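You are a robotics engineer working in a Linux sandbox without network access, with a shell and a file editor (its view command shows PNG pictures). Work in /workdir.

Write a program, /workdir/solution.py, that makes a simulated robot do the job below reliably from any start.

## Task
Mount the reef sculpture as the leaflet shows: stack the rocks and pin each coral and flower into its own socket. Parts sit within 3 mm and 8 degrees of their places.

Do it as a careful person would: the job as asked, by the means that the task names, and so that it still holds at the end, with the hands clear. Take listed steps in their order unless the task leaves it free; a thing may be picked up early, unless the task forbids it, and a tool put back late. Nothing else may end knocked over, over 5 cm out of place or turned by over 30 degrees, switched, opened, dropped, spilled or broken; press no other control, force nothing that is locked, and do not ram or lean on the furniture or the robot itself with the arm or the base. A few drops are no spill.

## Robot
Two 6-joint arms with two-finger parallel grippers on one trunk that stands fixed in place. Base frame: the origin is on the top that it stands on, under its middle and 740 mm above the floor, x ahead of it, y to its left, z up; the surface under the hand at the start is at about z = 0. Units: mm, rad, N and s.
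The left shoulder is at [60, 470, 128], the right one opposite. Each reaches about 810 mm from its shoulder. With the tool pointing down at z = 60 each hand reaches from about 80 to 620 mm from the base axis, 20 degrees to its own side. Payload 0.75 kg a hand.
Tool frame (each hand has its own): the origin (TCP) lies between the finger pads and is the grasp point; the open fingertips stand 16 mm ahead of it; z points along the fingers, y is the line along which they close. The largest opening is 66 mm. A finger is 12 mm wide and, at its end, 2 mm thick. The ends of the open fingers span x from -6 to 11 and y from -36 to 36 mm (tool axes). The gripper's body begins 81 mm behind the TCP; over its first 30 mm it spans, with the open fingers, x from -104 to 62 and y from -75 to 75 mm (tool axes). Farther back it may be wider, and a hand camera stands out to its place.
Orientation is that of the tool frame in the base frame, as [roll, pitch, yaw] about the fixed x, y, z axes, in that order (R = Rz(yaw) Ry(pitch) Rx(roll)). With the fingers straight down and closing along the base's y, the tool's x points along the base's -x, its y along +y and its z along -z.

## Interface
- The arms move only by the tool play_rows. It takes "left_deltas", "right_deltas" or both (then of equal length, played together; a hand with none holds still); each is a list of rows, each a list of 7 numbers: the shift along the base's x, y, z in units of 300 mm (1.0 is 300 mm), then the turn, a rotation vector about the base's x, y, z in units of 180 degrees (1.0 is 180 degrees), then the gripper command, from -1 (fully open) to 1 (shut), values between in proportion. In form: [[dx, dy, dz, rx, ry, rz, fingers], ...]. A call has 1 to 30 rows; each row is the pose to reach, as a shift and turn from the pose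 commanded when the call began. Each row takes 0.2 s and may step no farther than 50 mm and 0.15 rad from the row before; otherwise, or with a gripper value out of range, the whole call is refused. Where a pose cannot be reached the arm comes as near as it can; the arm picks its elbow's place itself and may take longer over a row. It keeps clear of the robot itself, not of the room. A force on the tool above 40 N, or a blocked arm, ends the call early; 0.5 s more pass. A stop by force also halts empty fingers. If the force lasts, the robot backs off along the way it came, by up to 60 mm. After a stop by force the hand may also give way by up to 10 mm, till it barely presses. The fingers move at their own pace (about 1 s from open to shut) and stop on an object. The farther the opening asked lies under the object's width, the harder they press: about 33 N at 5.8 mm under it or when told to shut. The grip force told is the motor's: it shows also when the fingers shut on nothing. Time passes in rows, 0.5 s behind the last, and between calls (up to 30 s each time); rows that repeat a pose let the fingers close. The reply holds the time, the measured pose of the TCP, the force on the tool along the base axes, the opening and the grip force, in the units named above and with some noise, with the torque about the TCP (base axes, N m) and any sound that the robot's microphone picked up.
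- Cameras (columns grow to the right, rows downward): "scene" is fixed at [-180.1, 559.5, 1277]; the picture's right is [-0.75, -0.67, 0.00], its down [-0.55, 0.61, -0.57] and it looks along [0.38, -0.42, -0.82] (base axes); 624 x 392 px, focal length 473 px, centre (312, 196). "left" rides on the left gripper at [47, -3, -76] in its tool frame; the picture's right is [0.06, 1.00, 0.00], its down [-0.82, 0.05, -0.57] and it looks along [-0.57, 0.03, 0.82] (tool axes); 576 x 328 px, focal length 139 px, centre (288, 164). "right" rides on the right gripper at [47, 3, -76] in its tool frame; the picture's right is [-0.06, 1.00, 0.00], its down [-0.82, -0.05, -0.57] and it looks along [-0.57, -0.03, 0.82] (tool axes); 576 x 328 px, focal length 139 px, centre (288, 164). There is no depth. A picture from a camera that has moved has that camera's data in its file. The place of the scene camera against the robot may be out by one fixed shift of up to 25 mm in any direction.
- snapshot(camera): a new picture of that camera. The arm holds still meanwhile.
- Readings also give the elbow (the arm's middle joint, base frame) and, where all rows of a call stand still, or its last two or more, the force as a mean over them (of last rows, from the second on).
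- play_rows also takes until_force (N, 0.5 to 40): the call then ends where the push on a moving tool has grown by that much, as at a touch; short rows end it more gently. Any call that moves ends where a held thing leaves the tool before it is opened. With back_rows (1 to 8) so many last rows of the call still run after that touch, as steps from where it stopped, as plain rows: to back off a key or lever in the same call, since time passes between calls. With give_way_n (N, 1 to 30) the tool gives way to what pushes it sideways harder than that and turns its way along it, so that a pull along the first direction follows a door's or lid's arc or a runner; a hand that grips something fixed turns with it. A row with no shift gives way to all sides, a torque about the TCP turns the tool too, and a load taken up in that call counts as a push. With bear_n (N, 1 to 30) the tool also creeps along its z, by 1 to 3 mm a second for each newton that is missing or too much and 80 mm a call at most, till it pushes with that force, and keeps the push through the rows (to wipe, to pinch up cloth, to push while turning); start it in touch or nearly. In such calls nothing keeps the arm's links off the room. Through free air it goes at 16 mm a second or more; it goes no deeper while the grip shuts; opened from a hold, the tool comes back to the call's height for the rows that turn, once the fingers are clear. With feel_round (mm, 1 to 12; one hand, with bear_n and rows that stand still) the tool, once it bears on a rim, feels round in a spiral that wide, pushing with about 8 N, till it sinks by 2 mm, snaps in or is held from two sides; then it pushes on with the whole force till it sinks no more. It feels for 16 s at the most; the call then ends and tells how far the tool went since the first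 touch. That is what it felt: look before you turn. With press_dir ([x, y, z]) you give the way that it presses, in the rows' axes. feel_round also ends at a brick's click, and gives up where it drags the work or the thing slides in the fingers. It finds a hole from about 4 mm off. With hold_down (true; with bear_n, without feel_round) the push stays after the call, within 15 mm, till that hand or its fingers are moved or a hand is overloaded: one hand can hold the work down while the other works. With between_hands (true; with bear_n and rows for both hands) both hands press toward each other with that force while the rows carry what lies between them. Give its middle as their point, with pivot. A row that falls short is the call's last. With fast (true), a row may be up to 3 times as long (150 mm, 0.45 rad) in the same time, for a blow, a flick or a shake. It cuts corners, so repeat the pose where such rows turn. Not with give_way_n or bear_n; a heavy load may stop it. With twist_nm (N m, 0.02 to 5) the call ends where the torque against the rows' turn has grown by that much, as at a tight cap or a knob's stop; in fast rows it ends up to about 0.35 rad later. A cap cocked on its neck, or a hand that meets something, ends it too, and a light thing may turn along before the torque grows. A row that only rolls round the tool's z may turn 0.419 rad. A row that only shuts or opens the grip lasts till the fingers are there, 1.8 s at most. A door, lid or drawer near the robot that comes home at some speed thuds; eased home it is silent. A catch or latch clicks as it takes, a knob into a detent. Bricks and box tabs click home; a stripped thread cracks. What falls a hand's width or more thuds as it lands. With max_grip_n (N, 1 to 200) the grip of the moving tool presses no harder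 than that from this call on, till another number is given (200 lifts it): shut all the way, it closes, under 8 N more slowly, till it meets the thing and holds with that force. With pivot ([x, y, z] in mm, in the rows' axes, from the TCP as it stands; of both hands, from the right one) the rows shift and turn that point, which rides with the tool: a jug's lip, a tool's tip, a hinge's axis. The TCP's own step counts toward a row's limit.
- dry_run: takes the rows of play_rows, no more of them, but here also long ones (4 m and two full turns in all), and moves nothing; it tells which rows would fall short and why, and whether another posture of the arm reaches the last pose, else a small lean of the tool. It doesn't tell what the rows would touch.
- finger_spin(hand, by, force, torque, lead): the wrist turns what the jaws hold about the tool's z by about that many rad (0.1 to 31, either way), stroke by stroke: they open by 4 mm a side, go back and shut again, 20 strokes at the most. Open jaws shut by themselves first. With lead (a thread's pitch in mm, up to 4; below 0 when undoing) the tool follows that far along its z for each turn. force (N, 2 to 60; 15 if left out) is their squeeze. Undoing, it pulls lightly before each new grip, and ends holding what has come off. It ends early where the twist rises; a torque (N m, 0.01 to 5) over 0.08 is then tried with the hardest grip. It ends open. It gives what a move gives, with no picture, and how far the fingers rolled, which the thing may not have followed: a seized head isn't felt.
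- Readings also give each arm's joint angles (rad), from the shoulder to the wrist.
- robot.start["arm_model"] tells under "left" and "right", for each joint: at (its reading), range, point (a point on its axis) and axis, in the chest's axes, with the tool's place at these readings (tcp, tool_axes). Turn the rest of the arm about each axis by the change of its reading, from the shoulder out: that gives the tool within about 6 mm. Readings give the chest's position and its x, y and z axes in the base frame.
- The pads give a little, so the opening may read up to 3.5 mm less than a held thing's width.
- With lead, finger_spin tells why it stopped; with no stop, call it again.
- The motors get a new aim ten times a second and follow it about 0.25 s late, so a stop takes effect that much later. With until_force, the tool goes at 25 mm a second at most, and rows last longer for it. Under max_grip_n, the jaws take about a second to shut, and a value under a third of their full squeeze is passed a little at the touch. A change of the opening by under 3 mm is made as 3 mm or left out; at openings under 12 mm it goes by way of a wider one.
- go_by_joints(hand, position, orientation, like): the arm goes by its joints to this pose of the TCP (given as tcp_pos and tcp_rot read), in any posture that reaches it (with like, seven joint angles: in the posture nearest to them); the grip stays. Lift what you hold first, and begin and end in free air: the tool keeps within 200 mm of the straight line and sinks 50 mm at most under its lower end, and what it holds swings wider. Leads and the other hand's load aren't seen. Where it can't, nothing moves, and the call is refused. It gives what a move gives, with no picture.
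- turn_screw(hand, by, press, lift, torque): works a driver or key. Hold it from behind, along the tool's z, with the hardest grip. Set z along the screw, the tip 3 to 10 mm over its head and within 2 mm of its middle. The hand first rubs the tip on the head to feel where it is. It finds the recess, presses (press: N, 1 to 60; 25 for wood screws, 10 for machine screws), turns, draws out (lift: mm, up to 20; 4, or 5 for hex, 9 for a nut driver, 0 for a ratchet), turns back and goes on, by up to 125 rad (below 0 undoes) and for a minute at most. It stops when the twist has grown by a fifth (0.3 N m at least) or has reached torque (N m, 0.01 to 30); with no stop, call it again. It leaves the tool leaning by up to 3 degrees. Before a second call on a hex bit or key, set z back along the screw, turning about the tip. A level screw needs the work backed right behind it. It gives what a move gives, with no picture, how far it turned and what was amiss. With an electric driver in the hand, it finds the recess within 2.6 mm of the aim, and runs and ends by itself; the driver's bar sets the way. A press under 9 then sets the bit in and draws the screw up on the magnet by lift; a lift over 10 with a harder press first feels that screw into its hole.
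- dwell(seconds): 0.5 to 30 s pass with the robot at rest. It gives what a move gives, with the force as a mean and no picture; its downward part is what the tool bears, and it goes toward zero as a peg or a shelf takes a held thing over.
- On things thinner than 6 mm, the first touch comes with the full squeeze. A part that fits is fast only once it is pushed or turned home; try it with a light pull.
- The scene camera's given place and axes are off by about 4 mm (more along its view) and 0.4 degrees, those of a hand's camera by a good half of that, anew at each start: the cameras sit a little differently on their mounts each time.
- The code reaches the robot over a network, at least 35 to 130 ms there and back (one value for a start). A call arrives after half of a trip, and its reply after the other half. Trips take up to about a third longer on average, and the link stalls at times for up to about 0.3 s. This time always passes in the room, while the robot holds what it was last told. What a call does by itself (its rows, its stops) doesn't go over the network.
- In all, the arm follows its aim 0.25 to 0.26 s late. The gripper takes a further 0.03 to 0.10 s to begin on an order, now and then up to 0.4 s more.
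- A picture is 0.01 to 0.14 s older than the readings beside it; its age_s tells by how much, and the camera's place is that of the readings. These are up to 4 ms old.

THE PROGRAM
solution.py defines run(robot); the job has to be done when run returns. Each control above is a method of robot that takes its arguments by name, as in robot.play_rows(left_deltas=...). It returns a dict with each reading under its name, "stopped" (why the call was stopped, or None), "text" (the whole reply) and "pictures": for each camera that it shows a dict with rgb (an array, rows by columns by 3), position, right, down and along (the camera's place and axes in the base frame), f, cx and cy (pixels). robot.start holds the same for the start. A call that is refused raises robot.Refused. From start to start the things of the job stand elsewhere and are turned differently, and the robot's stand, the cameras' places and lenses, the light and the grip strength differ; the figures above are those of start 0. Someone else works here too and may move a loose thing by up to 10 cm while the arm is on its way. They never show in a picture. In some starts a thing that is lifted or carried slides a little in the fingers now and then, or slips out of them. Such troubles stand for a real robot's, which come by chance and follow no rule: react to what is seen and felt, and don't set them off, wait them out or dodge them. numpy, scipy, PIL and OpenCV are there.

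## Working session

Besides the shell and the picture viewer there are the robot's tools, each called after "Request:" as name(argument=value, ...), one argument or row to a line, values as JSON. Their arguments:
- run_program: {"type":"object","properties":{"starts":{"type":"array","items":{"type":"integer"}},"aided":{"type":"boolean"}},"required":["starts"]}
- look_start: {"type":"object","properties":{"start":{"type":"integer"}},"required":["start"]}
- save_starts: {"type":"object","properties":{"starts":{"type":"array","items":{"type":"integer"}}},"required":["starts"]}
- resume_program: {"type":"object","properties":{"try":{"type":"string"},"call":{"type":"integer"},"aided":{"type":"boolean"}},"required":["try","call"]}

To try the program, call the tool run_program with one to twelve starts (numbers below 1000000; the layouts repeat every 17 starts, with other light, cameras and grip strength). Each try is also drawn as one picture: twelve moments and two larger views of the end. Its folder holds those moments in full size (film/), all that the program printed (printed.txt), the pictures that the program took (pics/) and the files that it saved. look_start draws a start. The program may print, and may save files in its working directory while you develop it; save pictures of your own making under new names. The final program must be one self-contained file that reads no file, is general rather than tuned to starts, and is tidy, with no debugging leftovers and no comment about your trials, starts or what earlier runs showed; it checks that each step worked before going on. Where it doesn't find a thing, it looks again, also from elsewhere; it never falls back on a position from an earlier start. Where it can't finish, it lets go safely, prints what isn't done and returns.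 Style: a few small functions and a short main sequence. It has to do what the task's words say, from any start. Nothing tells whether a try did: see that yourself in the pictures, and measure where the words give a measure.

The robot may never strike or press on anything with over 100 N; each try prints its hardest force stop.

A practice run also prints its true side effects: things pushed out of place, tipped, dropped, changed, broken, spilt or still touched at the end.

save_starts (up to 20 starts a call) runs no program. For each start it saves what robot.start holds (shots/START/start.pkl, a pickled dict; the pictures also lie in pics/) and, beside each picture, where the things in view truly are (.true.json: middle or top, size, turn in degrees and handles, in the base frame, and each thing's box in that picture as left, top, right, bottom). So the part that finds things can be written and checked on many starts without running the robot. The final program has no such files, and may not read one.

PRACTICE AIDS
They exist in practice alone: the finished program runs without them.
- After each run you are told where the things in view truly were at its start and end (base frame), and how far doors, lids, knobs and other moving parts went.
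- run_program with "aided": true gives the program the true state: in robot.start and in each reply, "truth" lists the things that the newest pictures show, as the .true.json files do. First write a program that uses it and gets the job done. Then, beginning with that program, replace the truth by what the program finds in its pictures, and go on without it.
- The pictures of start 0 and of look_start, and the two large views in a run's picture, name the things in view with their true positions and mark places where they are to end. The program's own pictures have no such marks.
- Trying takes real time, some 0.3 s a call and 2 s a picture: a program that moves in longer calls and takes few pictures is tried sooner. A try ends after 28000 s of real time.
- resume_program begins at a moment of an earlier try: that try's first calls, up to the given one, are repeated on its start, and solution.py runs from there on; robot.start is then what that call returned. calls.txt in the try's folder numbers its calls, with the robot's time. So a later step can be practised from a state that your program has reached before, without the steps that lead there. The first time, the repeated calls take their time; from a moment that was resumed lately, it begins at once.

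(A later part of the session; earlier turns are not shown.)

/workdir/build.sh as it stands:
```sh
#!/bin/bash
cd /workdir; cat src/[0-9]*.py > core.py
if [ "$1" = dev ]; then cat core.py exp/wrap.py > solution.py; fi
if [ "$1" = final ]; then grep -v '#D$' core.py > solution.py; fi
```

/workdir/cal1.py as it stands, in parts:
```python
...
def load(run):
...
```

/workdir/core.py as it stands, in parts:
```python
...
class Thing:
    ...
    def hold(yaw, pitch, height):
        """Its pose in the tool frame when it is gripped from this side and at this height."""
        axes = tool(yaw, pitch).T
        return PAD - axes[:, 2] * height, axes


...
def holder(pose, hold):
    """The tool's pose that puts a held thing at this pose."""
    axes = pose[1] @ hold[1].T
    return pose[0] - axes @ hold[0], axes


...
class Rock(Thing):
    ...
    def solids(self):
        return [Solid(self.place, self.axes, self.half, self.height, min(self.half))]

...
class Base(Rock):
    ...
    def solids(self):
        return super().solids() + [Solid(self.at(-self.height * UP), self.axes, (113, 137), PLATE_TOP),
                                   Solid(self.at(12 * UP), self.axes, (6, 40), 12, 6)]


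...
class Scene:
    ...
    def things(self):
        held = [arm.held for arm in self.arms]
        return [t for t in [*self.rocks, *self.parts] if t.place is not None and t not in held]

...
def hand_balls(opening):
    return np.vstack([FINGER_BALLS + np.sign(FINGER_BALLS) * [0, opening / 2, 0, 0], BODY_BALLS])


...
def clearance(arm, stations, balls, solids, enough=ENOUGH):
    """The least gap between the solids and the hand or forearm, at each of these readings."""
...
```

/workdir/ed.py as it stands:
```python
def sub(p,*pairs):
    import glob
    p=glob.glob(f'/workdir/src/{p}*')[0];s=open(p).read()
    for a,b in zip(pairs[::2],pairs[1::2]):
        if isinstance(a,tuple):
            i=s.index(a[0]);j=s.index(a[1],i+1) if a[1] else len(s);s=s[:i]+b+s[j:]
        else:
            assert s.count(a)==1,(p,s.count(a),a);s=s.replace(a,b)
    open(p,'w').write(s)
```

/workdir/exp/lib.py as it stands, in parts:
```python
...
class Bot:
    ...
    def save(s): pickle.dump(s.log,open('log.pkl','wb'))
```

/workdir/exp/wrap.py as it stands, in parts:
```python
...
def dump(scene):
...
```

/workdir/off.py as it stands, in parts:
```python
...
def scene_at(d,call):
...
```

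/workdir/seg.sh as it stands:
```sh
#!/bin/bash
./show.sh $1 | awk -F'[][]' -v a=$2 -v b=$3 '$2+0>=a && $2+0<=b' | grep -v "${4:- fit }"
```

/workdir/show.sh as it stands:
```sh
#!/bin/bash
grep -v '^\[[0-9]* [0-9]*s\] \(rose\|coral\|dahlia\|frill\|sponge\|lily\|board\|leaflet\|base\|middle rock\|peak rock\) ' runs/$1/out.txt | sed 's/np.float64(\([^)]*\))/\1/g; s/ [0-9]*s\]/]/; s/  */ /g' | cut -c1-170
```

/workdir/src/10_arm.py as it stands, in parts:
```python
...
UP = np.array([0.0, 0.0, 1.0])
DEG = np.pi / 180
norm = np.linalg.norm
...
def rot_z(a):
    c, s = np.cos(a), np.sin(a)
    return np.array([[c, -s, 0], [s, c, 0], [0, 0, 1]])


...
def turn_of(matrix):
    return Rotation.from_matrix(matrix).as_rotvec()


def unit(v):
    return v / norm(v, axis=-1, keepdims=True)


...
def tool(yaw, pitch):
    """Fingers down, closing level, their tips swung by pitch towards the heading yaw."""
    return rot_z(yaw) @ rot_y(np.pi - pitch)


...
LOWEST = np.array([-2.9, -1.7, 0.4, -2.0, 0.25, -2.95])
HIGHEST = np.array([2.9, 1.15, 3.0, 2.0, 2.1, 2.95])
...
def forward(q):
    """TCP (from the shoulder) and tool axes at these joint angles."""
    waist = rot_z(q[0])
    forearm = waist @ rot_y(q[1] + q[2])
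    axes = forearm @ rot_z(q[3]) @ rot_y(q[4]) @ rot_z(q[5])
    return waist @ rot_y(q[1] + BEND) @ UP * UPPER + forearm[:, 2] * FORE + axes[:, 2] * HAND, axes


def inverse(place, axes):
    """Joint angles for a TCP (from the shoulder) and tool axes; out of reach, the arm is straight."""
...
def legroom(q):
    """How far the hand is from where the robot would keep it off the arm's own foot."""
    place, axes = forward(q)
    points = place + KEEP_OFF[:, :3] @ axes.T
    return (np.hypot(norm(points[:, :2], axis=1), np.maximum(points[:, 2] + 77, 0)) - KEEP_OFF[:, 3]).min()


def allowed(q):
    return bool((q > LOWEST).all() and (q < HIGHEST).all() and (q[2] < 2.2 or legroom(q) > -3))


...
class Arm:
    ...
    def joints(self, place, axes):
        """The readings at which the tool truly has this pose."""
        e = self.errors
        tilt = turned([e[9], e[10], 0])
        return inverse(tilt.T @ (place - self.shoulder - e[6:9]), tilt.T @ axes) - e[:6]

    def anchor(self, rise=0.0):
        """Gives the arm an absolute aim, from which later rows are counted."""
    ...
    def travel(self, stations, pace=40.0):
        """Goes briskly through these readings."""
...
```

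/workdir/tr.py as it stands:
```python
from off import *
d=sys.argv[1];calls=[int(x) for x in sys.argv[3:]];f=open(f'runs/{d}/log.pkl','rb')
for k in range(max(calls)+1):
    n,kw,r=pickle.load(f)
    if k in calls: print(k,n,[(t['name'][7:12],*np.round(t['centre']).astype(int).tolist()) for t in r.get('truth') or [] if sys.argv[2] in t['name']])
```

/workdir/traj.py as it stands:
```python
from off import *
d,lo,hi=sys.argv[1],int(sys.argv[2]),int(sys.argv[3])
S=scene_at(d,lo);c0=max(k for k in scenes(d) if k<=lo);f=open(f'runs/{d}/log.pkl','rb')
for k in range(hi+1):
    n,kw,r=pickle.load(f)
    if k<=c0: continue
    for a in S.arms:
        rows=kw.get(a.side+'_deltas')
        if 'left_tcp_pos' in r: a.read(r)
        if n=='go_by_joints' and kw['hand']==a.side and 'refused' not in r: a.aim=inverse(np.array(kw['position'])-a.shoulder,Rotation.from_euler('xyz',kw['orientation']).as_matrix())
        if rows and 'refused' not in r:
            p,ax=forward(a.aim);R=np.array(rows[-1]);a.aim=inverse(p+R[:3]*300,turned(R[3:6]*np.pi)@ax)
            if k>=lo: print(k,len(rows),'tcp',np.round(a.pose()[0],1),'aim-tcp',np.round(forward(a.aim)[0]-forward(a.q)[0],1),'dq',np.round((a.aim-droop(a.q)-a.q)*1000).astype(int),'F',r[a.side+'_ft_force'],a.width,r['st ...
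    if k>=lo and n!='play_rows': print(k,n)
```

```bash
cd /workdir && export OMP_NUM_THREADS=1 OPENBLAS_NUM_THREADS=1; cat > p2.py <<'EOF'
from off import *
import re
from scipy.optimize import least_squares
np.set_printoptions(precision=1)
B=[];Fr=[]
for f in sys.argv[1:]:
  for z,pitch,yaw,g,qs,t in pickle.load(open(f,'rb')):
    m=re.search(r"\(row (\d+): the arm would meet the robot's body; short by ([\d.]+) mm and ([\d.]+)",t)
    if m:
        k=int(m[1])-1
        if k<9 or float(m[3])>0.01: continue
        p,ax=forward(qs[k]);p0=forward(qs[k-1])[0];d=unit(p0-p)
        if float(m[2])>14: continue
        B.append(np.r_[p+d*float(m[2]),ax.ravel(),g,inverse(p+d*float(m[2]),ax)])
    elif 'every row' in t:
        p,ax=forward(qs[-1]);Fr.append(np.r_[p,ax.ravel(),g,qs[-1]])
B,Fr=np.array(B),np.array(Fr);print(len(B),len(Fr));np.savez('v/foot.npz',B=B,F=Fr)
def room(x,D,both=False):
    z0,z1=x[:2];S=x[2:].reshape(-1,4);S=np.vstack([S,S*[1,-1,1,1]])
    P=D[:,None,:3]+np.einsum('nij,kj->nki',D[:,3:12].reshape(-1,3,3),S[:,:3])
    d=np.hypot(norm(P[...,:2],axis=2),P[...,2]-np.clip(P[...,2],z0,z1))-S[:,3]
    return d if both else d.min(1)
rng=np.random.default_rng(0);best=None
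for K in (3,4,5):
  best=None
  for it in range(25):
    S=np.array([(0,15,7,128),(0,35,-52,143),(-21,0,-140,179),(50,0,-80,140),(-85,0,-116,150)])[:K]+rng.normal(0,10,(K,4))
    x0=np.r_[-80+rng.normal(0,20),-60+rng.normal(0,10),S.ravel()]
    r=least_squares(lambda x:np.r_[room(x,B),np.minimum(room(x,Fr),0),0.003*(x-x0)],x0,loss='soft_l1',f_scale=1.5,max_nfev=60)
    if best is None or r.cost<best.cost: best=r
  e=room(best.x,B);print(K,round(best.cost),best.x[:2],best.x[2:].reshape(-1,4).tolist() and best.x[2:].reshape(-1,4),np.percentile(e,[0,2,16,50,84,98,100]),np.bincount(room(best.x,B,1).argmin(1)%K))
  np.save(f'v/footfit{K}.npy',best.x)
EOF
timeout 550 python p2.py runs/015_start3/probe.pkl
```

```text
412 288
3 3062 [-80.1 -98.7] [[  -3.1   30.5  -82.   169.2]
 [   0.8  -39.5  -16.4  138.6]
 [ -51.    -0.  -148.9  177.3]] [-23.4 -13.9  -5.6   0.9   6.3  17.2  22.3] [139 249  24]
4 2971 [-77.5 -96.4] [[   0.8   39.7  -13.5  136. ]
 [  -2.8   36.7  -74.7  161.9]
 [ -34.    -0.  -152.3  190.1]
 [ 108.7  -42.8  -87.3   71.5]] [-24.1 -13.6  -5.1   0.7   5.7  17.   24.6] [223 150  29  10]
5 2736 [-83.3 -96.8] [[   2.2   -1.6   21.1  118.9]
 [  -0.    39.5  -23.2  141. ]
 [  -3.5   38.8  -82.3  161.6]
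 [ 113.    43.   -86.9   68.2]
 [-133.9  -27.7 -125.3  102.4]] [-23.2 -13.4  -5.4   0.8   5.9  15.7  25.7] [ 18 246 115  10  23]
```

```bash
cd /workdir && export OMP_NUM_THREADS=1 OPENBLAS_NUM_THREADS=1; cat > p3.py <<'EOF'
from off import *
from scipy.optimize import least_squares
np.set_printoptions(precision=1)
Z=np.load('v/foot.npz');B,Fr=Z['B'],Z['F']
def room(x,D,both=False):
    O=x[:M*4].reshape(M,4);S=x[M*4:].reshape(-1,5);S=np.vstack([S,S*[1,-1,1,1,-1]])
    L=S[None,:,:3]+((D[:,12]-56)/20)[:,None,None]*S[None,:,4:5]*[0,1,0]
    P=D[:,None,:3]+np.einsum('nij,nkj->nki',D[:,3:12].reshape(-1,3,3),L)
    d=(norm(P[:,:,None]-O[:,:3],axis=3)-S[:,3:4]-O[:,3]).reshape(len(D),-1)
    return d if both else d.min(1)
rng=np.random.default_rng(0)
for M,K in ((1,3),(2,3),(3,4)):
  best=None
  for it in range(14):
    S=np.array([(0,25,0,128,5),(0,35,-70,155,0),(-40,0,-150,179,0),(50,0,-80,120,0)])[:K]+rng.normal(0,8,(K,5))
    O=np.array([(0,0,-95,0),(0,0,-40,-25),(0,0,20,-30)])[:M]+rng.normal(0,12,(M,4))
    x0=np.r_[O.ravel(),S.ravel()]
    r=least_squares(lambda x:np.r_[room(x,B),np.minimum(room(x,Fr),0),0.003*(x-x0)],x0,loss='soft_l1',f_scale=1.5,max_nfev=50)
    if best is None or r.cost<best.cost: best=r
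  e=room(best.x,B);print(M,K,round(best.cost),np.percentile(e,[0,2,16,50,84,98,100]));print(best.x[:M*4].reshape(M,4));print(best.x[M*4:].reshape(-1,5))
EOF
timeout 560 python p3.py
```

```text
1 3 1509 [-16.7  -9.1  -3.6   0.1   4.4   9.8  22.7]
[[ 62.7 -57.4 -68.6 -52.4]]
[[   2.    30.7   -6.4  108.3    2. ]
 [  -1.2   33.5  -72.8  132.6   -0.7]
 [ -80.     1.6 -102.4  129.1    1.9]]
2 3 1476 [-12.2  -9.1  -3.7   0.2   4.3   9.3  20.1]
[[ 62.8 -57.5 -68.5 -59.1]
 [-26.3  16.5 -31.  -20.3]]
[[   2.1   30.8   -6.3  114.8    2. ]
 [  -1.2   33.4  -73.   139.3   -0.6]
 [ -65.6   -0.1 -124.   149.     0.2]]
3 4 1301 [-11.1  -8.2  -3.5   0.2   4.    8.   10.2]
[[ 63.  -57.  -68.5 -55.6]
 [-26.8 -47.4 -74.7 -33.8]
 [-16.8  16.9 -10.6 -36.5]]
[[   2.1   30.8   -6.3  111.5    1.9]
 [  -2.    35.5  -71.1  133.8   -0.7]
 [ -82.3    0.7 -127.4  137.6    1.5]
 [  52.   -17.9  -82.9   97.2    7. ]]
```

```bash
cd /workdir && cat > exp/e10.py <<'EOF'

import pickle
def run(robot):
    out=[];rng=np.random.default_rng(int(abs(robot.start['left_tcp_pos'][0])*10))
    lim=lambda q:(q>LOWEST).all() and (q<HIGHEST).all()
    for side in ("left","right"):
      arm=Arm(robot,side);arm.anchor()
      for a0 in (0.6,-0.3,-1.2):
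        a0*=arm.sign
        arm.travel([arm.joints(arm.shoulder*[1,1,0]+[300*np.cos(a0),300*np.sin(a0),200],tool(a0,0))]);n0=len(out)
        while len(out)<n0+75:
            a=a0+rng.uniform(-0.5,0.5)
            z=rng.choice([rng.uniform(5,70),rng.uniform(5,200)]);pitch=rng.uniform(-50,55);yaw=rng.choice([rng.uniform(0,360),rng.normal(0,25),180+rng.normal(0,25)]);g=46
            ax=tool(a+yaw*DEG,pitch*DEG)
            P=lambda r:arm.shoulder*[1,1,0]+[r*np.cos(a),r*np.sin(a),z]
            r0=max(170,150+150*ax[:2,2]@[np.cos(a),np.sin(a)])+25
            qs=[arm.joints(P(r),ax) for r in np.linspace(r0,r0-115,23)]
            n=next((k for k,q in enumerate(qs) if not lim(q) or (k and abs(q-qs[k-1]).max()>0.4)),23)
            if n<12: continue
            qs=list(np.linspace(arm.aim,qs[0],9)[1:-1])+qs[:n]
            place,axes=forward(arm.aim)
            rows=[np.r_[(b-place)/300,turn_of(m@axes.T)/np.pi,1-2*g/66].tolist() for b,m in map(forward,qs)]
            try: t=robot.dry_run(**{side+"_deltas":rows})["text"]
            except robot.Refused as e: t=str(e)
            out.append((z,pitch,yaw,arm.sign,qs,t))
      arm.travel([arm.joints(np.array([300,470*arm.sign,260.]),tool(0,0))])
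    pickle.dump(out,open("probe.pkl","wb"))
EOF
cat src/10_arm.py src/20_view.py exp/e10.py | grep -v '#D$' > solution.py
```

```text
(no output)
```

Request:
run_program(
  starts=[14],
  aided=true,
)

```text
start 14: the program ran to its end; ended at 52 s after 460 calls; force stops 0; side effects: none; picture: runs/020_start14/film.png
truly, at the start (base frame, mm): reef base middle [350.0, -40.0, 27.0], turned -90.0 degrees; middle rock middle [445.0, 250.0, 46.0], turned -84.0 degrees; peak rock middle [245.0, 185.0, 39.0], turned -90.0 degrees; pinned rose middle [170.0, -392.0, 17.0], turned -25.0 degrees; pinned tube sponge middle [114.0, 322.0, 25.0], turned -171.0 degrees; pinned dahlia middle [395.0, -340.0, 26.0], turned 114.0 degrees; pinned branch coral middle [219.0, 400.0, 10.0], turned 56.0 degrees; pinned lettuce coral middle [621.0, -307.0, 20.0], turned -89.0 degrees; pinned rose middle [502.0, -206.0, 17.0], turned 92.0 degrees; pinned tube sponge middle [540.0, -408.0, 11.0], turned 75.0 degrees; pinned dahlia middle [325.0, 185.0, 26.0], turned 4.0 degrees; pinned lettuce coral middle [245.0, 260.0, 27.0], turned 98.0 degrees; pinned branch coral middle [469.0, -540.0, 20.0], turned -167.0 degrees; pinned lettuce coral middle [226.0, -504.0, 20.0], turned 1.0 degrees; pinned rose middle [245.0, -340.0, 24.0], turned -168.0 degrees; pinned branch coral middle [426.0, 519.0, 20.0], turned 126.0 degrees
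truly, at the end (base frame, mm): reef base middle [350.0, -40.0, 27.0], turned -90.0 degrees; middle rock middle [445.0, 250.0, 46.0], turned -84.0 degrees; peak rock middle [245.0, 185.0, 39.0], turned -90.0 degrees; pinned rose middle [170.0, -392.0, 17.0], turned -25.0 degrees; pinned tube sponge middle [114.0, 322.0, 25.0], turned -171.0 degrees; pinned dahlia middle [395.0, -340.0, 26.0], turned 114.0 degrees; pinned branch coral middle [219.0, 400.0, 10.0], turned 56.0 degrees; pinned lettuce coral middle [621.0, -307.0, 20.0], turned -89.0 degrees; pinned rose middle [502.0, -206.0, 17.0], turned 92.0 degrees; pinned tube sponge middle [540.0, -408.0, 11.0], turned 75.0 degrees; pinned dahlia middle [325.0, 185.0, 26.0], turned 4.0 degrees; pinned lettuce coral middle [245.0, 260.0, 27.0], turned 98.0 degrees; pinned branch coral middle [469.0, -540.0, 20.0], turned -167.0 degrees; pinned lettuce coral middle [226.0, -504.0, 20.0], turned 1.0 degrees; pinned rose middle [245.0, -340.0, 24.0], turned -168.0 degrees; pinned branch coral middle [426.0, 519.0, 20.0], turned 126.0 degrees
```

```bash
cd /workdir && export OMP_NUM_THREADS=1 OPENBLAS_NUM_THREADS=1; cat > p4.py <<'EOF'
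from off import *
import re
from scipy.optimize import least_squares
np.set_printoptions(precision=1)
B=[];Fr=[]
for f in ('runs/015_start3/probe.pkl','runs/020_start14/probe.pkl'):
  for z,pitch,yaw,g,qs,t in pickle.load(open(f,'rb')):
    m=re.search(r"\(row (\d+): the arm would meet the robot's body; short by ([\d.]+) mm and ([\d.]+)",t)
    if m:
        k=int(m[1])-1
        if k<9 or float(m[3])>0.01 or float(m[2])>14: continue
        p,ax=forward(qs[k]);p0=forward(qs[k-1])[0];d=unit(p0-p)
        B.append(np.r_[p+d*float(m[2]),ax.ravel(),g,inverse(p+d*float(m[2]),ax)])
    elif 'every row' in t:
        p,ax=forward(qs[-1]);Fr.append(np.r_[p,ax.ravel(),g,qs[-1]])
B,Fr=np.array(B),np.array(Fr);print(len(B),len(Fr));np.savez('v/foot.npz',B=B,F=Fr)
def room(x,D,both=False):
    c=np.r_[x[0:2],x[2]-100];h=np.r_[x[3:5],100];S=x[5:].reshape(-1,4);S=np.vstack([S,S*[1,-1,1,1]])
    P=D[:,None,:3]+np.einsum('nij,kj->nki',D[:,3:12].reshape(-1,3,3),S[:,:3])
    d=norm(np.maximum(abs(P-c)-h,0),axis=2)-S[:,3]
    return d if both else d.min(1)
rng=np.random.default_rng(0)
for K in (3,4):
  best=None
  for it in range(14):
    S=np.array([(0,30,-6,55),(0,35,-72,80),(-80,0,-110,80),(50,0,-80,45)])[:K]+rng.normal(0,6,(K,4))
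    x0=np.r_[np.array([0,0,-68,63,57])+rng.normal(0,5,5),S.ravel()]
    r=least_squares(lambda x:np.r_[room(x,B),np.minimum(room(x,Fr),0),0.003*(x-x0)],x0,loss='soft_l1',f_scale=1.5,max_nfev=50)
    if best is None or r.cost<best.cost: best=r
  e=room(best.x,B);print(K,round(best.cost),np.percentile(e,[0,2,16,50,84,98,100]));print(best.x[:5]);print(best.x[5:].reshape(-1,4))
  for s in (1,-1,46,66): print(s,np.percentile(e[B[:,12]==s],[0,2,16,50,84,98,100]))
EOF
timeout 550 python p4.py
```

```text
742 380
3 4440 [-19.4 -10.   -4.3   0.3   5.8  17.4  48.3]
[ -1.2   0.9 -76.8  40.4  30.9]
[[   0.7   37.1  -10.7   87.4]
 [  -1.2   35.   -79.2  114.1]
 [-106.7   11.3 -122.    83.3]]
1 [-13.5  -9.1  -4.7   0.7   7.3  22.3  48.3]
-1 [-13.4 -10.2  -4.4  -0.1   7.5  17.3  38.1]
46 [-19.4 -11.5  -4.    0.4   4.2  12.6  24.1]
66 [-16.3  -8.8  -4.3  -0.    5.1  11.9  22.7]
4 4013 [-19.5  -9.8  -4.2   0.2   5.3  14.2  48.3]
[ -1.8   0.9 -76.1  41.7  31.2]
[[   0.7   36.9  -10.3   86.5]
 [  -2.1   38.1  -76.6  110.2]
 [-106.3   11.3 -122.1   82.7]
 [  88.5  -23.6  -82.3   44. ]]
1 [-12.6  -8.8  -4.4   0.6   6.6  21.2  48.3]
-1 [-13.  -10.   -4.4  -0.1   6.6  13.8  38. ]
46 [-19.5  -9.8  -3.9   0.3   4.2  11.6  23.9]
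66 [-16.5  -8.9  -4.1   0.1   4.8  11.3  12.3]
```

```bash
cd /workdir && export OMP_NUM_THREADS=1 OPENBLAS_NUM_THREADS=1; cat > p5.py <<'EOF'
from off import *
from scipy.optimize import least_squares
np.set_printoptions(precision=1)
Z=np.load('v/foot.npz');B,Fr=Z['B'],Z['F']
def room(x,D,waist):
    O=x[:M*4].reshape(M,4);O=np.vstack([O,O*[1,-1,1,1]]);S=x[M*4:].reshape(-1,4);S=np.vstack([S,S*[1,-1,1,1]])
    P=D[:,None,:3]+np.einsum('nij,kj->nki',D[:,3:12].reshape(-1,3,3),S[:,:3])
    if waist:
        c,s=np.cos(D[:,13:14]),np.sin(D[:,13:14]);P=np.dstack([c*P[...,0]+s*P[...,1],c*P[...,1]-s*P[...,0],P[...,2]])
    return (norm(P[:,:,None]-O[:,:3],axis=3)-S[:,3:4]-O[:,3]).reshape(len(D),-1).min(1)
rng=np.random.default_rng(0)
for M,K,waist in ((1,3,0),(1,3,1),(2,3,0),(3,3,0)):
  best=None
  for it in range(8):
    S=np.array([(0,31,-6,56),(0,35,-72,80),(-80,0,-110,80)])[:K]+rng.normal(0,5,(K,4))
    O=np.array([(60,55,-70,0),(30,0,-70,20),(-40,55,-70,0)])[:M]+rng.normal(0,12,(M,4))
    x0=np.r_[O.ravel(),S.ravel()]
    r=least_squares(lambda x:np.r_[room(x,B,waist),np.minimum(room(x,Fr,waist),0),0.003*(x-x0)],x0,loss='soft_l1',f_scale=1.5,max_nfev=40)
    if best is None or r.cost<best.cost: best=r
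  e=room(best.x,B,waist);print(M,K,waist,round(best.cost),np.percentile(e,[0,2,16,50,84,98,100]));print(best.x[:M*4].reshape(M,4));print(best.x[M*4:].reshape(-1,4))
EOF
timeout 560 python p5.py
```

```text
1 3 0 4747 [-21.7 -10.7  -4.1   0.2   6.1  21.3  42.6]
[[ 31.2  23.3 -80.6  20.6]]
[[   0.7   37.7   -9.7   76.5]
 [  -1.8   34.4  -79.9  104.5]
 [-107.6  -13.2 -122.1   69.9]]
1 3 1 4583 [-17.5 -12.6  -4.8   0.3   6.4  16.4  48.6]
[[ 50.1   9.5 -70.8  15.6]]
[[   0.1   38.   -16.1   69.3]
 [  -0.5   36.4  -85.4   94.9]
 [-106.     0.  -126.    67. ]]
2 3 0 3837 [-19.3 -10.3  -4.4   0.3   5.4  15.1  37.4]
[[ 47.   33.7 -75.5   2.2]
 [-19.   -9.6 -82.9  41.5]]
[[   0.6   36.5   -7.9   77.7]
 [  -1.2   34.9  -78.3  104.7]
 [-105.1  -27.7 -115.    60.5]]
3 3 0 3520 [-15.   -9.6  -4.4   0.1   5.2  14.6  51.7]
[[ 57.9  48.5 -71.3  -4. ]
 [ 47.1   6.6 -77.8  15.9]
 [-14.4  48.1 -68.3  14.7]]
[[   0.7   34.    -7.9   68.4]
 [  -1.    34.5  -76.7   93.6]
 [ -98.2  -17.3 -111.5   62.3]]
```

```bash
cd /workdir && export OMP_NUM_THREADS=1 OPENBLAS_NUM_THREADS=1; cat > p6.py <<'EOF'
from off import *
from scipy.optimize import least_squares
np.set_printoptions(precision=1)
Z=np.load('v/foot.npz');B,Fr=Z['B'],Z['F']
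def room(x,D):
    S=x[2:].reshape(-1,4);S=np.vstack([S,S*[1,-1,1,1]])
    P=D[:,None,:3]+np.einsum('nij,kj->nki',D[:,3:12].reshape(-1,3,3),S[:,:3])
    return (np.hypot(np.maximum(norm(P[...,:2],axis=2)-x[0],0),P[...,2]-x[1])-S[:,3]).min(1)
rng=np.random.default_rng(0);best=None
for it in range(10):
    S=np.array([(0,31,-6,76),(0,35,-78,100),(-100,0,-120,70)])+rng.normal(0,5,(3,4))
    x0=np.r_[50,-75,S.ravel()]
    r=least_squares(lambda x:np.r_[room(x,B),np.minimum(room(x,Fr),0),0.003*(x-x0)],x0,loss='soft_l1',f_scale=1.5,max_nfev=60)
    if best is None or r.cost<best.cost: best=r
e=room(best.x,B);print(round(best.cost),np.percentile(e,[0,2,16,50,84,98,100]));print(best.x[:2]);print(best.x[2:].reshape(-1,4))
az=np.arctan2(B[:,1],B[:,0])/DEG
low=(B[:,2]<-55)&(norm(B[:,:2],axis=1)<150)
for a in range(-100,100,15): m=low&(az>a)&(az<=a+15);print(a,m.sum(),np.percentile(e[m],[10,50,90]) if m.any() else '')
print('old',np.percentile([legroom(q) for q in B[:,13:]],[0,2,16,50,84,98,100]))
S=scene_at('016_start14',690);t=min(S.parts,key=lambda p:norm(p.place[:2]-[167,-393]));a=S.arms[1]
for pitch in (120,130,140,150,160):
  for rise in (0,15,35):
    h=t.hold(0,pitch*DEG,t.height-13);o=[]
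    for turn in t.turns:
        P=holder((t.place,t.axes@rot_z(turn)),h);q=a.joints(P[0]+rise*UP,P[1])
        if (q>LOWEST).all() and (q<HIGHEST).all():
            p,ax=forward(q);o.append((room(best.x,np.r_[p,ax.ravel()][None])[0].round(1),legroom(q).round(1),clearance(a,[q],hand_balls(46),S.solids(t))[0].round(1),norm(p[:2]).round(),round(turn/DEG)))
    print(pitch,rise,[tuple(map(float,x)) for x in sorted(o)[::-1][:3]])
EOF
timeout 560 python p6.py
```

```text
4390 [-16.5 -12.   -5.    0.3   5.5  18.5  65.2]
[ 72.8 -68.5]
[[   1.3   36.8   -7.    59.9]
 [  -1.5   34.4  -77.    87.6]
 [-104.5    0.  -114.6   62.8]]
-100 2 [-14.8  -8.9  -3.1]
-85 6 [-3.4  0.   1.7]
-70 6 [-14.9  -6.9   2.1]
-55 61 [-6.7 -0.4  6.2]
-40 11 [-5.7 -3.8  1.5]
-25 11 [-12.2  -2.3   1.4]
-10 11 [-5.1  0.8  6.7]
5 12 [-3.7 -0.5  5.2]
20 5 [-4.9 -0.5  3. ]
35 14 [-8.6 -1.5  6. ]
50 9 [-8.  -1.1  1.5]
65 5 [-7.4 -3.6 -2.6]
80 5 [-9.5 -5.4  0.2]
95 1 [-14.2 -14.2 -14.2]
old [-29.8 -17.7  -4.1   5.2  12.1  24.1  34.2]
120 0 [(27.0, 5.5, -30.3, 139.0, 320.0), (22.9, 4.0, -30.3, 140.0, 330.0), (21.1, 2.0, -30.3, 138.0, 310.0)]
120 15 [(20.6, 5.5, -35.3, 139.0, 320.0), (16.3, 4.0, -35.3, 140.0, 330.0), (14.2, 1.9, -35.3, 138.0, 310.0)]
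120 35 [(16.0, 5.4, -15.3, 139.0, 320.0), (11.6, 3.9, -15.3, 139.0, 330.0), (9.2, 1.8, -24.9, 138.0, 310.0)]
130 0 [(25.0, 6.1, -24.1, 139.0, 320.0), (20.9, 4.5, -24.1, 139.0, 330.0), (19.1, 2.6, -24.9, 138.0, 310.0)]
130 15 [(18.9, 6.1, -9.1, 139.0, 320.0), (14.5, 4.5, -9.1, 139.0, 330.0), (12.5, 2.6, -29.0, 138.0, 310.0)]
130 35 [(14.9, 6.0, -6.2, 138.0, 320.0), (10.2, 4.4, 5.8, 139.0, 330.0), (8.1, 2.5, -26.0, 137.0, 310.0)]
140 0 [(22.8, 6.7, -7.4, 138.0, 320.0), (18.6, 4.9, -4.9, 139.0, 330.0), (16.9, 3.3, -32.8, 137.0, 310.0)]
140 15 [(17.0, 6.6, -5.4, 138.0, 320.0), (12.5, 4.9, 6.1, 139.0, 330.0), (10.5, 3.2, -20.3, 137.0, 310.0)]
140 35 [(13.4, 6.5, 7.0, 138.0, 320.0), (8.6, 4.8, 7.0, 139.0, 330.0), (6.6, 3.1, -0.3, 137.0, 310.0)]
150 0 [(20.4, 7.1, -2.5, 138.0, 320.0), (16.3, 5.2, -2.5, 138.0, 330.0), (14.5, 3.8, -10.7, 137.0, 310.0)]
150 15 [(14.8, 7.0, 5.9, 138.0, 320.0), (10.3, 5.2, 7.0, 138.0, 330.0), (8.4, 3.7, 4.3, 137.0, 310.0)]
150 35 [(11.7, 6.9, 7.0, 138.0, 320.0), (6.8, 5.1, 7.0, 138.0, 330.0), (4.9, 3.6, 7.0, 137.0, 310.0)]
160 0 [(11.1, 7.4, -0.9, 137.0, 320.0), (7.2, 5.5, 0.6, 137.0, 330.0), (5.6, 4.3, -3.2, 136.0, 310.0)]
160 15 [(12.4, 7.3, 6.7, 137.0, 320.0), (7.9, 5.4, 7.0, 137.0, 330.0), (6.1, 4.2, 5.5, 136.0, 310.0)]
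160 35 [(9.7, 7.2, 7.0, 137.0, 320.0), (4.7, 5.3, 7.0, 137.0, 330.0), (3.0, 4.1, 7.0, 136.0, 310.0)]
```

```bash
cd /workdir && export OMP_NUM_THREADS=1 OPENBLAS_NUM_THREADS=1; cat > e1.py <<'EOF'
from ed import sub
sub('10',
 ('# Points of the hand (tool frame)','\n\ndef forward'),'''# Points of the hand (tool frame), and how far the robot keeps them from the rim of the arm's foot.
KEEP_OFF = np.array([(1, 37, -7, 60), (1, -37, -7, 60), (-1, 34, -77, 88), (-1, -34, -77, 88), (-104, 0, -115, 63)])
''',
 "np.hypot(norm(points[:, :2], axis=1), np.maximum(points[:, 2] + 77, 0))","np.hypot(np.maximum(norm(points[:, :2], axis=1) - 73, 0), points[:, 2] + 68)")
EOF
python e1.py; ./build.sh; cat > g2.py <<'EOF'
from off import *
np.set_printoptions(precision=1)
S=scene_at(sys.argv[1],int(sys.argv[2]))
t=min(S.parts,key=lambda p:norm(p.place[:2]-[float(sys.argv[3]),float(sys.argv[4])]));print(t.name,t.place,t.axes[:,2])
print([(p.name,p.place.round()) for p in S.parts if p is not t and norm(p.place-t.place)<100])
sol=S.solids(t);names=[f'furn{k}' for k in range(len(S.furniture))]+['board']*2+['leaflet']+[x.name for x in S.things() if x is not t for s in x.solids()]
for a in S.arms:
 for height,w in ((t.grip,t.width+14),(t.grip,t.width+7),(17,15+10),(7,16)):
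  o=[]
  for pitch in range(-170,180,10):
    h=t.hold(0,pitch*DEG,height)
    P=[holder((t.place,t.axes@rot_z(turn)),h) for turn in t.turns];Q=[(k,a.joints(*p)) for k,p in enumerate(P) if p[1][2,2]<-0.3];Q=[(k,q) for k,q in Q if allowed(q)]
    if not Q: continue
    c=clearance(a,[q for _,q in Q],hand_balls(w),sol);k=c.argmax();q=Q[k][1]
    g=[clearance(a,[q],hand_balls(w),[s])[0] for s in sol]
    o.append((round(float(c[k]),1),pitch,round(float(P[Q[k][0]][1][2,1]),2),names[np.argmin(g)]))
  print(a.side,height,w,sorted(o)[::-1][:4])
EOF
python g2.py 016_start4 1490 425 31; python g2.py 016_start14 1230 519 31; python g2.py 016_start2 1565 416 -21
```

```text
frill [424.9  30.8  45.3] [-0.1 -0.9  0.4]
[('rose', array([432.,  97.,  29.])), ('coral', array([399., -28.,  30.])), ('coral', array([390.,  26.,  63.])), ('dahlia', array([391.,  98.,  62.])), ('rose', array([346.,  -2.,  62.]))]
left 36 46 [(-4.3, 110, -0.45, 'middle rock'), (-4.3, -110, 0.45, 'middle rock'), (-6.1, 120, -0.45, 'middle rock'), (-6.1, -120, 0.45, 'middle rock')]
left 36 39 [(-3.0, 110, -0.45, 'middle rock'), (-3.0, -110, 0.45, 'middle rock'), (-4.2, 100, -0.31, 'middle rock'), (-4.2, -100, 0.31, 'middle rock')]
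left 17 25 [(-3.6, 80, -0.16, 'middle rock'), (-3.6, -80, 0.16, 'middle rock'), (-3.9, 120, -0.31, 'middle rock'), (-3.9, -120, 0.31, 'middle rock')]
left 7 16 [(-5.1, 60, 0.0, 'middle rock'), (-5.1, -60, -0.0, 'middle rock'), (-5.2, 70, -0.16, 'base'), (-5.2, -70, 0.16, 'base')]
right 36 46 [(-1.1, 20, -0.31, 'middle rock'), (-1.1, -20, 0.31, 'middle rock'), (-1.2, 50, -0.45, 'middle rock'), (-1.2, -50, 0.45, 'middle rock')]
right 36 39 [(0.7, 30, -0.31, 'coral'), (0.7, -30, 0.31, 'coral'), (-0.1, 50, -0.45, 'base'), (-0.1, -50, 0.45, 'base')]
right 17 25 [(-3.0, 0, 0.31, 'base'), (-3.7, 10, -0.31, 'base'), (-3.7, -10, 0.31, 'base'), (-3.8, 50, -0.31, 'base')]
right 7 16 [(-3.1, 0, -0.0, 'base'), (-4.0, 10, 0.0, 'base'), (-4.0, -10, -0.0, 'base'), (-4.3, 50, 0.0, 'base')]
rose [518.8  31.6   2.4] [ 0.4 -0.8  0.5]
[('rose', array([436.,  -9.,  28.]))]
left 31 46 [(-4.4, 80, 0.29, 'leaflet'), (-6.4, 100, 0.15, 'leaflet'), (-6.4, 90, 0.15, 'leaflet'), (-6.4, -90, -0.15, 'leaflet')]
left 31 39 [(-2.6, 80, 0.29, 'leaflet'), (-4.1, 100, 0.15, 'leaflet'), (-4.1, 90, 0.15, 'leaflet'), (-4.1, -90, -0.15, 'leaflet')]
left 17 25 [(0.9, 100, -0.0, 'leaflet'), (0.8, 90, -0.0, 'leaflet'), (0.8, -90, 0.0, 'leaflet'), (0.4, 80, -0.0, 'leaflet')]
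left 7 16 [(-3.8, 110, -0.0, 'furn0'), (-4.3, 100, -0.0, 'furn0'), (-4.3, 80, -0.0, 'furn0'), (-4.3, -80, 0.0, 'furn0')]
right 31 46 [(-0.9, -40, -0.42, 'leaflet'), (-1.4, 50, 0.42, 'leaflet'), (-1.4, -50, -0.42, 'leaflet'), (-1.7, 60, 0.42, 'leaflet')]
right 31 39 [(0.3, -40, -0.42, 'leaflet'), (-1.0, 50, 0.42, 'frill'), (-1.1, 60, 0.42, 'frill'), (-1.1, -50, -0.42, 'frill')]
right 17 25 [(-3.2, 50, 0.42, 'furn0'), (-3.2, -50, -0.42, 'furn0'), (-3.4, 60, 0.42, 'furn0'), (-3.9, -40, -0.42, 'furn0')]
right 7 16 [(-6.6, 50, 0.42, 'furn0'), (-6.6, -50, -0.42, 'furn0'), (-7.3, -40, -0.42, 'furn0'), (-7.6, -30, -0.42, 'furn0')]
rose [416.7 -21.7  44.7] [0.7 0.5 0.5]
[('frill', array([433., -82.,  29.])), ('sponge', array([404.,  43.,  29.])), ('lily', array([350., -46.,  99.])), ('dahlia', array([393., -11.,  62.])), ('sponge', array([350.,  18.,  62.])), ('coral', array([392., -82.,  62.]))]
left 31 46 [(2.3, 40, -0.15, 'sponge'), (2.3, -40, 0.15, 'sponge'), (0.8, 50, -0.15, 'sponge'), (0.8, -50, 0.15, 'sponge')]
left 31 39 [(5.4, 40, -0.15, 'sponge'), (5.4, -40, 0.15, 'sponge'), (4.2, 50, -0.15, 'sponge'), (4.2, -50, 0.15, 'sponge')]
left 17 25 [(-0.8, 40, -0.15, 'base'), (-0.8, -40, 0.15, 'base'), (-2.1, 50, -0.29, 'dahlia'), (-2.1, -50, 0.29, 'dahlia')]
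left 7 16 [(-5.4, 40, -0.15, 'base'), (-5.4, -40, 0.15, 'base'), (-5.7, 30, -0.15, 'base'), (-5.7, -30, 0.15, 'base')]
right 31 46 [(-2.5, 100, 0.65, 'dahlia'), (-2.6, 70, -0.29, 'lily'), (-3.4, 90, 0.65, 'base'), (-3.6, -70, -0.54, 'dahlia')]
right 31 39 [(-1.3, 70, 0.54, 'base'), (-1.3, -70, -0.54, 'base'), (-2.7, 90, 0.65, 'base'), (-2.9, 80, 0.65, 'base')]
right 17 25 [(-3.2, 60, 0.42, 'base'), (-3.2, -60, -0.42, 'base'), (-3.8, 70, 0.42, 'base'), (-3.8, -70, -0.42, 'base')]
right 7 16 [(-7.5, 60, 0.54, 'base'), (-7.5, -60, -0.54, 'base'), (-8.2, 80, 0.73, 'base'), (-8.3, 70, 0.65, 'base')]
```

```bash
cd /workdir && export OMP_NUM_THREADS=1 OPENBLAS_NUM_THREADS=1; grep -H "TROUBLE" runs/01[01234]_*/out.txt runs/016*/out.txt | grep -v "cannot be gripped\|posture" | cut -c6-150; python traj.py 016_start9 986 994 | cut -c1-200
```

```text
010_start3/out.txt:[117 172s] TROUBLE the left arm was stopped: stopped in row 6 (left hand): the held thing left the tool; the commanded pose is
010_start3/out.txt:[378 545s] TROUBLE the right arm finds no free way
010_start3/out.txt:[429 615s] TROUBLE the right arm finds no free way
010_start3/out.txt:[478 676s] TROUBLE the right arm finds no free way
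010_start3/out.txt:[527 736s] TROUBLE the right arm finds no free way
010_start3/out.txt:[576 797s] TROUBLE the right arm finds no free way
011_start4/out.txt:[263 387s] TROUBLE the rose is not where it was
011_start4/out.txt:[380 548s] TROUBLE the right arm finds no free way
011_start4/out.txt:[382 554s] TROUBLE the right arm finds no free way
011_start4/out.txt:[382 554s] TROUBLE the right arm finds no free way
011_start4/out.txt:[382 554s] TROUBLE the right arm finds no free way
011_start7/out.txt:[468 654s] TROUBLE the dahlia is not where it was
011_start7/out.txt:[916 1322s] TROUBLE the coral does not sit right
011_start7/out.txt:[1045 1490s] TROUBLE the place of the coral is not where it was
011_start7/out.txt:[1111 1586s] TROUBLE the left arm was stopped: None
011_start7/out.txt:[1312 1870s] TROUBLE the right arm was stopped: None
014_start1/out.txt:[332 450s] TROUBLE the frill does not go in
014_start1/out.txt:[1005 1441s] TROUBLE the lily does not sit right
014_start1/out.txt:[1103 1548s] TROUBLE a part is not in sight
014_start1/out.txt:[1201 1659s] TROUBLE a part is not in sight
014_start1/out.txt:[1299 1769s] TROUBLE a part is not in sight
014_start1/out.txt:[1397 1880s] TROUBLE a part is not in sight
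014_start1/out.txt:[1495 1990s] TROUBLE a part is not in sight
014_start1/out.txt:[1593 2100s] TROUBLE a part is not in sight
014_start2/out.txt:[232 336s] TROUBLE row 1 steps farther than a row can; nothing moved
014_start2/out.txt:[233 336s] TROUBLE row 1 steps farther than a row can; nothing moved
014_start2/out.txt:[234 336s] TROUBLE row 1 steps farther than a row can; nothing moved
014_start2/out.txt:[235 336s] TROUBLE row 1 steps farther than a row can; nothing moved
014_start2/out.txt:[236 336s] TROUBLE row 1 steps farther than a row can; nothing moved
014_start2/out.txt:[237 336s] TROUBLE row 1 steps farther than a row can; nothing moved
014_start2/out.txt:[238 336s] TROUBLE row 1 steps farther than a row can; nothing moved
014_start2/out.txt:[239 336s] TROUBLE row 1 steps farther than a row can; nothing moved
014_start4/out.txt:[350 547s] TROUBLE the place of the sponge is not where it was
014_start4/out.txt:[916 1413s] TROUBLE the left arm was stopped: stopped in row 4 (left hand): the held thing left the tool; the commanded pose i
014_start4/out.txt:[1016 1530s] TROUBLE a part is not in sight
014_start4/out.txt:[1114 1647s] TROUBLE a part is not in sight
014_start4/out.txt:[1219 1783s] TROUBLE the lily is not where it was
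014_start4/out.txt:[1318 1896s] TROUBLE a part is not in sight
014_start4/out.txt:[1416 2011s] TROUBLE a part is not in sight
014_start4/out.txt:[1514 2126s] TROUBLE a part is not in sight
014_start7/out.txt:[489 770s] TROUBLE the sponge is not where it was
014_start7/out.txt:[841 1321s] TROUBLE the place of the sponge is not where it was
014_start7/out.txt:[1035 1612s] TROUBLE the lily does not sit right
014_start7/out.txt:[1133 1727s] TROUBLE a part is not in sight
014_start7/out.txt:[1231 1845s] TROUBLE a part is not in sight
014_start7/out.txt:[1329 1965s] TROUBLE a part is not in sight
014_start7/out.txt:[1427 2083s] TROUBLE a part is not in sight
014_start7/out.txt:[1525 2201s] TROUBLE a part is not in sight
016_start0/out.txt:[403 581s] TROUBLE the dahlia is not where it was
016_start14/out.txt:[242 344s] TROUBLE the rose does not sit right
016_start14/out.txt:[801 1127s] TROUBLE the right arm was stopped: None
016_start15/out.txt:[535 827s] TROUBLE the rose is not where it was
016_start15/out.txt:[680 1020s] TROUBLE the coral is not where it was
016_start2/out.txt:[270 385s] TROUBLE the right arm was stopped: stopped in row 14 (right hand): the force on the tool passed its limit at 43 N (
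016_start2/out.txt:[506 702s] TROUBLE the sponge does not sit right
016_start2/out.txt:[620 850s] TROUBLE the fingers do not get to the sponge
016_start2/out.txt:[735 1003s] TROUBLE the fingers do not get to the sponge
016_start2/out.txt:[1457 2091s] TROUBLE out of place: rose
016_start2/out.txt:[1812 2592s] TROUBLE out of place: dahlia
016_start2/out.txt:[1929 2749s] TROUBLE the fingers do not get to the dahlia
016_start4/out.txt:[328 490s] TROUBLE the frill does not sit right
016_start4/out.txt:[1132 1655s] TROUBLE the rose is not where it was
016_start4/out.txt:[1381 2032s] TROUBLE the lily does not sit right
016_start9/out.txt:[269 405s] TROUBLE the frill is not where it was
016_start9/out.txt:[992 1532s] TROUBLE the right arm was stopped: stopped in row 6 (right hand): the held thing left the tool; the commanded pose
016_start9/out.txt:[1102 1683s] TROUBLE the lily is not where it was
016_start9/out.txt:[1211 1833s] TROUBLE the lily is not where it was
986 5 tcp [ 535.6 -465.1   37.4] aim-tcp [ 1.9 -1.5  3.7] dq [-4 11  7  4 -2 -6] F [1.7, 1.2, 2.5] 49.5 
987 5 tcp [ 535.9 -465.1   29.1] aim-tcp [1.7 2.  4. ] dq [  4   6  14   2 -10  -9] F [-0.5, -0.6, 2.5] 49.5 
988 2 tcp [ 535.5 -464.9   25.2] aim-tcp [ 3.7  1.8 13.4] dq [  3 -12  11   3  -6 -10] F [7.0, -0.8, 0.2] 49.5 
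989 2 tcp [ 535.4 -464.7   25.3] aim-tcp [ 3.8  1.6 13.3] dq [  3 -11  10   3  -5  -3] F [4.4, 0.5, 0.4] 36.3 
990 8 tcp [ 534.8 -464.3   38.6] aim-tcp [ 7.4  1.3 19.8] dq [  2 -16  -5   3  -2  10] F [-0.2, 0.6, -2.9] 36.3 
991 6 tcp [ 536.4 -465.2   60.4] aim-tcp [ 5.7 -2.3 20.5] dq [ -5 -20  -1   2  -3   4] F [0.8, -0.4, -2.6] 12.2 stopped in row 6 (right hand): the held thing left the tool; the commanded pose is now t
992 go_by_joints
993 2 tcp [ 535.1 -465.8   63.4] aim-tcp [ 5.   0.3 12.9] dq [ 0 -3 -3  3 -2  2] F [-4.6, 0.3, -0.9] 46.2 
994 7 tcp [ 534.5 -467.3   83.1] aim-tcp [ 5.5 -1.1 21.3] dq [ -1 -16 -10  -1   3  11] F [0.6, 0.1, -3.3] 46.2 
```

```bash
cd /workdir && export OMP_NUM_THREADS=1 OPENBLAS_NUM_THREADS=1; ./seg.sh 014_start4 895 1020 | cut -c1-130; python traj.py 014_start4 912 917 | cut -c1-130; awk '/^\[1016/' runs/014_start4/out.txt | cut -c1-110;  python tr.py 014_start4 '' 905 1016 | cut -c1-700; ./seg.sh 016_start9 1000 1330 | cut -c1-130; grep -h "lily" runs/016_start9/out.txt | grep -v "fit\|(" | cut -c1-100
```

```text
[897] hold [-1.2 1.8 4.7] [-0.4 2.9 0.3] 37.1
[897] seat 1 [ 0.3 0.8 -0. ]
[897] ring [ 0.2 0.8 -0. ]
[906] over (0, 0) [ 1. -1.5 4.8] then [ 1.9 -3. 20.2]
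[909] hold [-0.3 2.2 2.3] [-0.4 3.9 0.4] 36.8
[916] TROUBLE the left arm was stopped: stopped in row 4 (left hand): the held thing left the tool; the commanded pose is now the 
[1016] dropped
[1016] TROUBLE a part is not in sight
912 4 tcp [346.1  62.5 145.5] aim-tcp [ -7.3   4.9 -28.2] dq [-8 53 31  1 17 -7] F [-1.5, 3.0, 20.3] 36.7 
913 4 tcp [346.2  62.4 145.4] aim-tcp [ -8.8   6.7 -33.1] dq [ -9  58  35   6  25 -12] F [-3.3, 3.2, 22.4] 36.7 
914 4 tcp [346.2  62.3 145.3] aim-tcp [ -9.8   8.4 -37.4] dq [-10  63  37   9  33 -19] F [-1.3, 2.9, 24.5] 36.5 
915 4 tcp [339.9  63.  130.5] aim-tcp [ -4.4   9.7 -26.6] dq [ 3 47 33 -8 22  4] F [0.3, -0.9, 0.8] 0.0 stopped in row 4 (left han
916 go_by_joints
917 2 tcp [339.3  63.9 130.9] aim-tcp [ 2.1 -3.  17.5] dq [ 0 -6 -5  3  1  0] F [0.0, 0.7, -2.3] 45.6 
[1016 1530s] base [0.2] [346.4  63.1  42.3] [-0.5 -0.1  0. ]
[1016 1530s] lily [323.4 126.4  44.4] 0 0 0.0
[1016 1530s]    dropped
[1016 1530s] TROUBLE a part is not in sight
905 play_rows [('se', 350, 60, 27), ('rock', 350, 60, 68), ('ck', 350, 60, 94), ('rose', 436, 94, 46), ('tube ', 403, 150, 54), ('dahli', 350, -51, 48), ('branc', 264, 94, 49), ('lettu', 305, 25, 82), ('rose', 264, 26, 46), ('tube ', 351, 124, 87), ('dahli', 350, 171, 48), ('lettu', 297, 150, 49), ('branc', 403, -30, 49), ('lettu', 435, 26, 49), ('rose', 307, 97, 79), ('branc', 393, 23, 82)]
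1016 snapshot [('se', 350, 60, 27), ('rock', 350, 60, 68), ('ck', 350, 60, 94), ('rose', 436, 94, 46), ('tube ', 403, 150, 54), ('dahli', 350, -51, 48), ('branc', 264, 94, 49), ('lettu', 305, 25, 82), ('rose', 265, 26, 46), ('tube ', 351, 124, 87), ('dahli', 350, 171, 48), ('lettu', 297, 149, 49), ('branc', 403, -30, 49), ('lettu', 435, 26, 49), ('rose', 307, 97, 79), ('dahli', 395, 95, 81)]
[1093] dropped
[1093] ===== lily peak rock [ 0. 0. -13.]
[1099] lily [(0.55, 54), (0.55, 54), (0.55, 54), (0.54, 54)]
[1099] lily [(0.57, 54), (0.56, 54), (0.55, 54), (0.54, 54)]
[1099] examined lily True [ 526.4 -419.5 2.7] 54 90
[1099] grip lily right score -3.95 pick -5.73 hold 50.0
[1102] TROUBLE the lily is not where it was
[1202] dropped
[1202] ===== lily peak rock [ 0. 0. -13.]
[1208] lily [(0.63, 54), (0.63, 54), (0.6, 54), (0.58, 54)]
[1208] examined lily True [ 532. -419.3 2.2] 54 91
[1208] grip lily right score -4.97 pick -6.73 hold 50.0
[1211] TROUBLE the lily is not where it was
[1311] dropped
[1311] ===== lily peak rock [ 0. 0. -13.]
[1317] lily [(0.65, 54), (0.62, 54), (0.58, 90), (0.57, 54)]
[1317] examined lily True [ 519. -419.4 1.8] 54 63
[1317] grip lily right score -5.38 pick -7.18 hold 50.0
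[1326] at grip [0.1 0.7 0.1]
[1330] hold not seen
[1330] seat plan 5.93 (1.5707963267948966, 0.0)
[100 115s] lily [ 517.2 -445.1    2.5] 54 -68 0.76
[369 525s] lily [ 517.4 -446.3    2.6] 54 -68 0.76
[974 1497s] ===== lily peak rock [  0.   0. -13.]
[980 1509s] examined lily True [ 517.5 -447.7    1.9] 54 -47
[980 1509s] grip lily right score 9.46 pick 7.21 hold 36.0
[1093 1653s] lily [171.3 316.4 -29.4] 0 0 0.0
[1093 1653s] lily [ 515.2 -420.6    2.4] 54 56 0.75
[1093 1653s] ===== lily peak rock [  0.   0. -13.]
[1099 1670s] examined lily True [ 526.4 -419.5    2.7] 54 90
[1099 1670s] grip lily right score -3.95 pick -5.73 hold 50.0
[1102 1683s] TROUBLE the lily is not where it was
[1202 1803s] lily [172.4 315.6 -26.5] 0 0 0.0
[1202 1803s] lily [ 516.7 -419.2    2.6] 54 59 0.76
[1202 1803s] ===== lily peak rock [  0.   0. -13.]
[1208 1820s] examined lily True [ 532.  -419.3    2.2] 54 91
[1208 1820s] grip lily right score -4.97 pick -6.73 hold 50.0
[1211 1833s] TROUBLE the lily is not where it was
[1311 1953s] lily [171.2 318.1 -26.1] 0 0 0.0
[1311 1953s] lily [ 517.3 -419.4    2.4] 54 59 0.77
[1311 1953s] ===== lily peak rock [  0.   0. -13.]
[1317 1972s] examined lily True [ 519.  -419.4    1.8] 54 63
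[1317 1972s] grip lily right score -5.38 pick -7.18 hold 50.0
```

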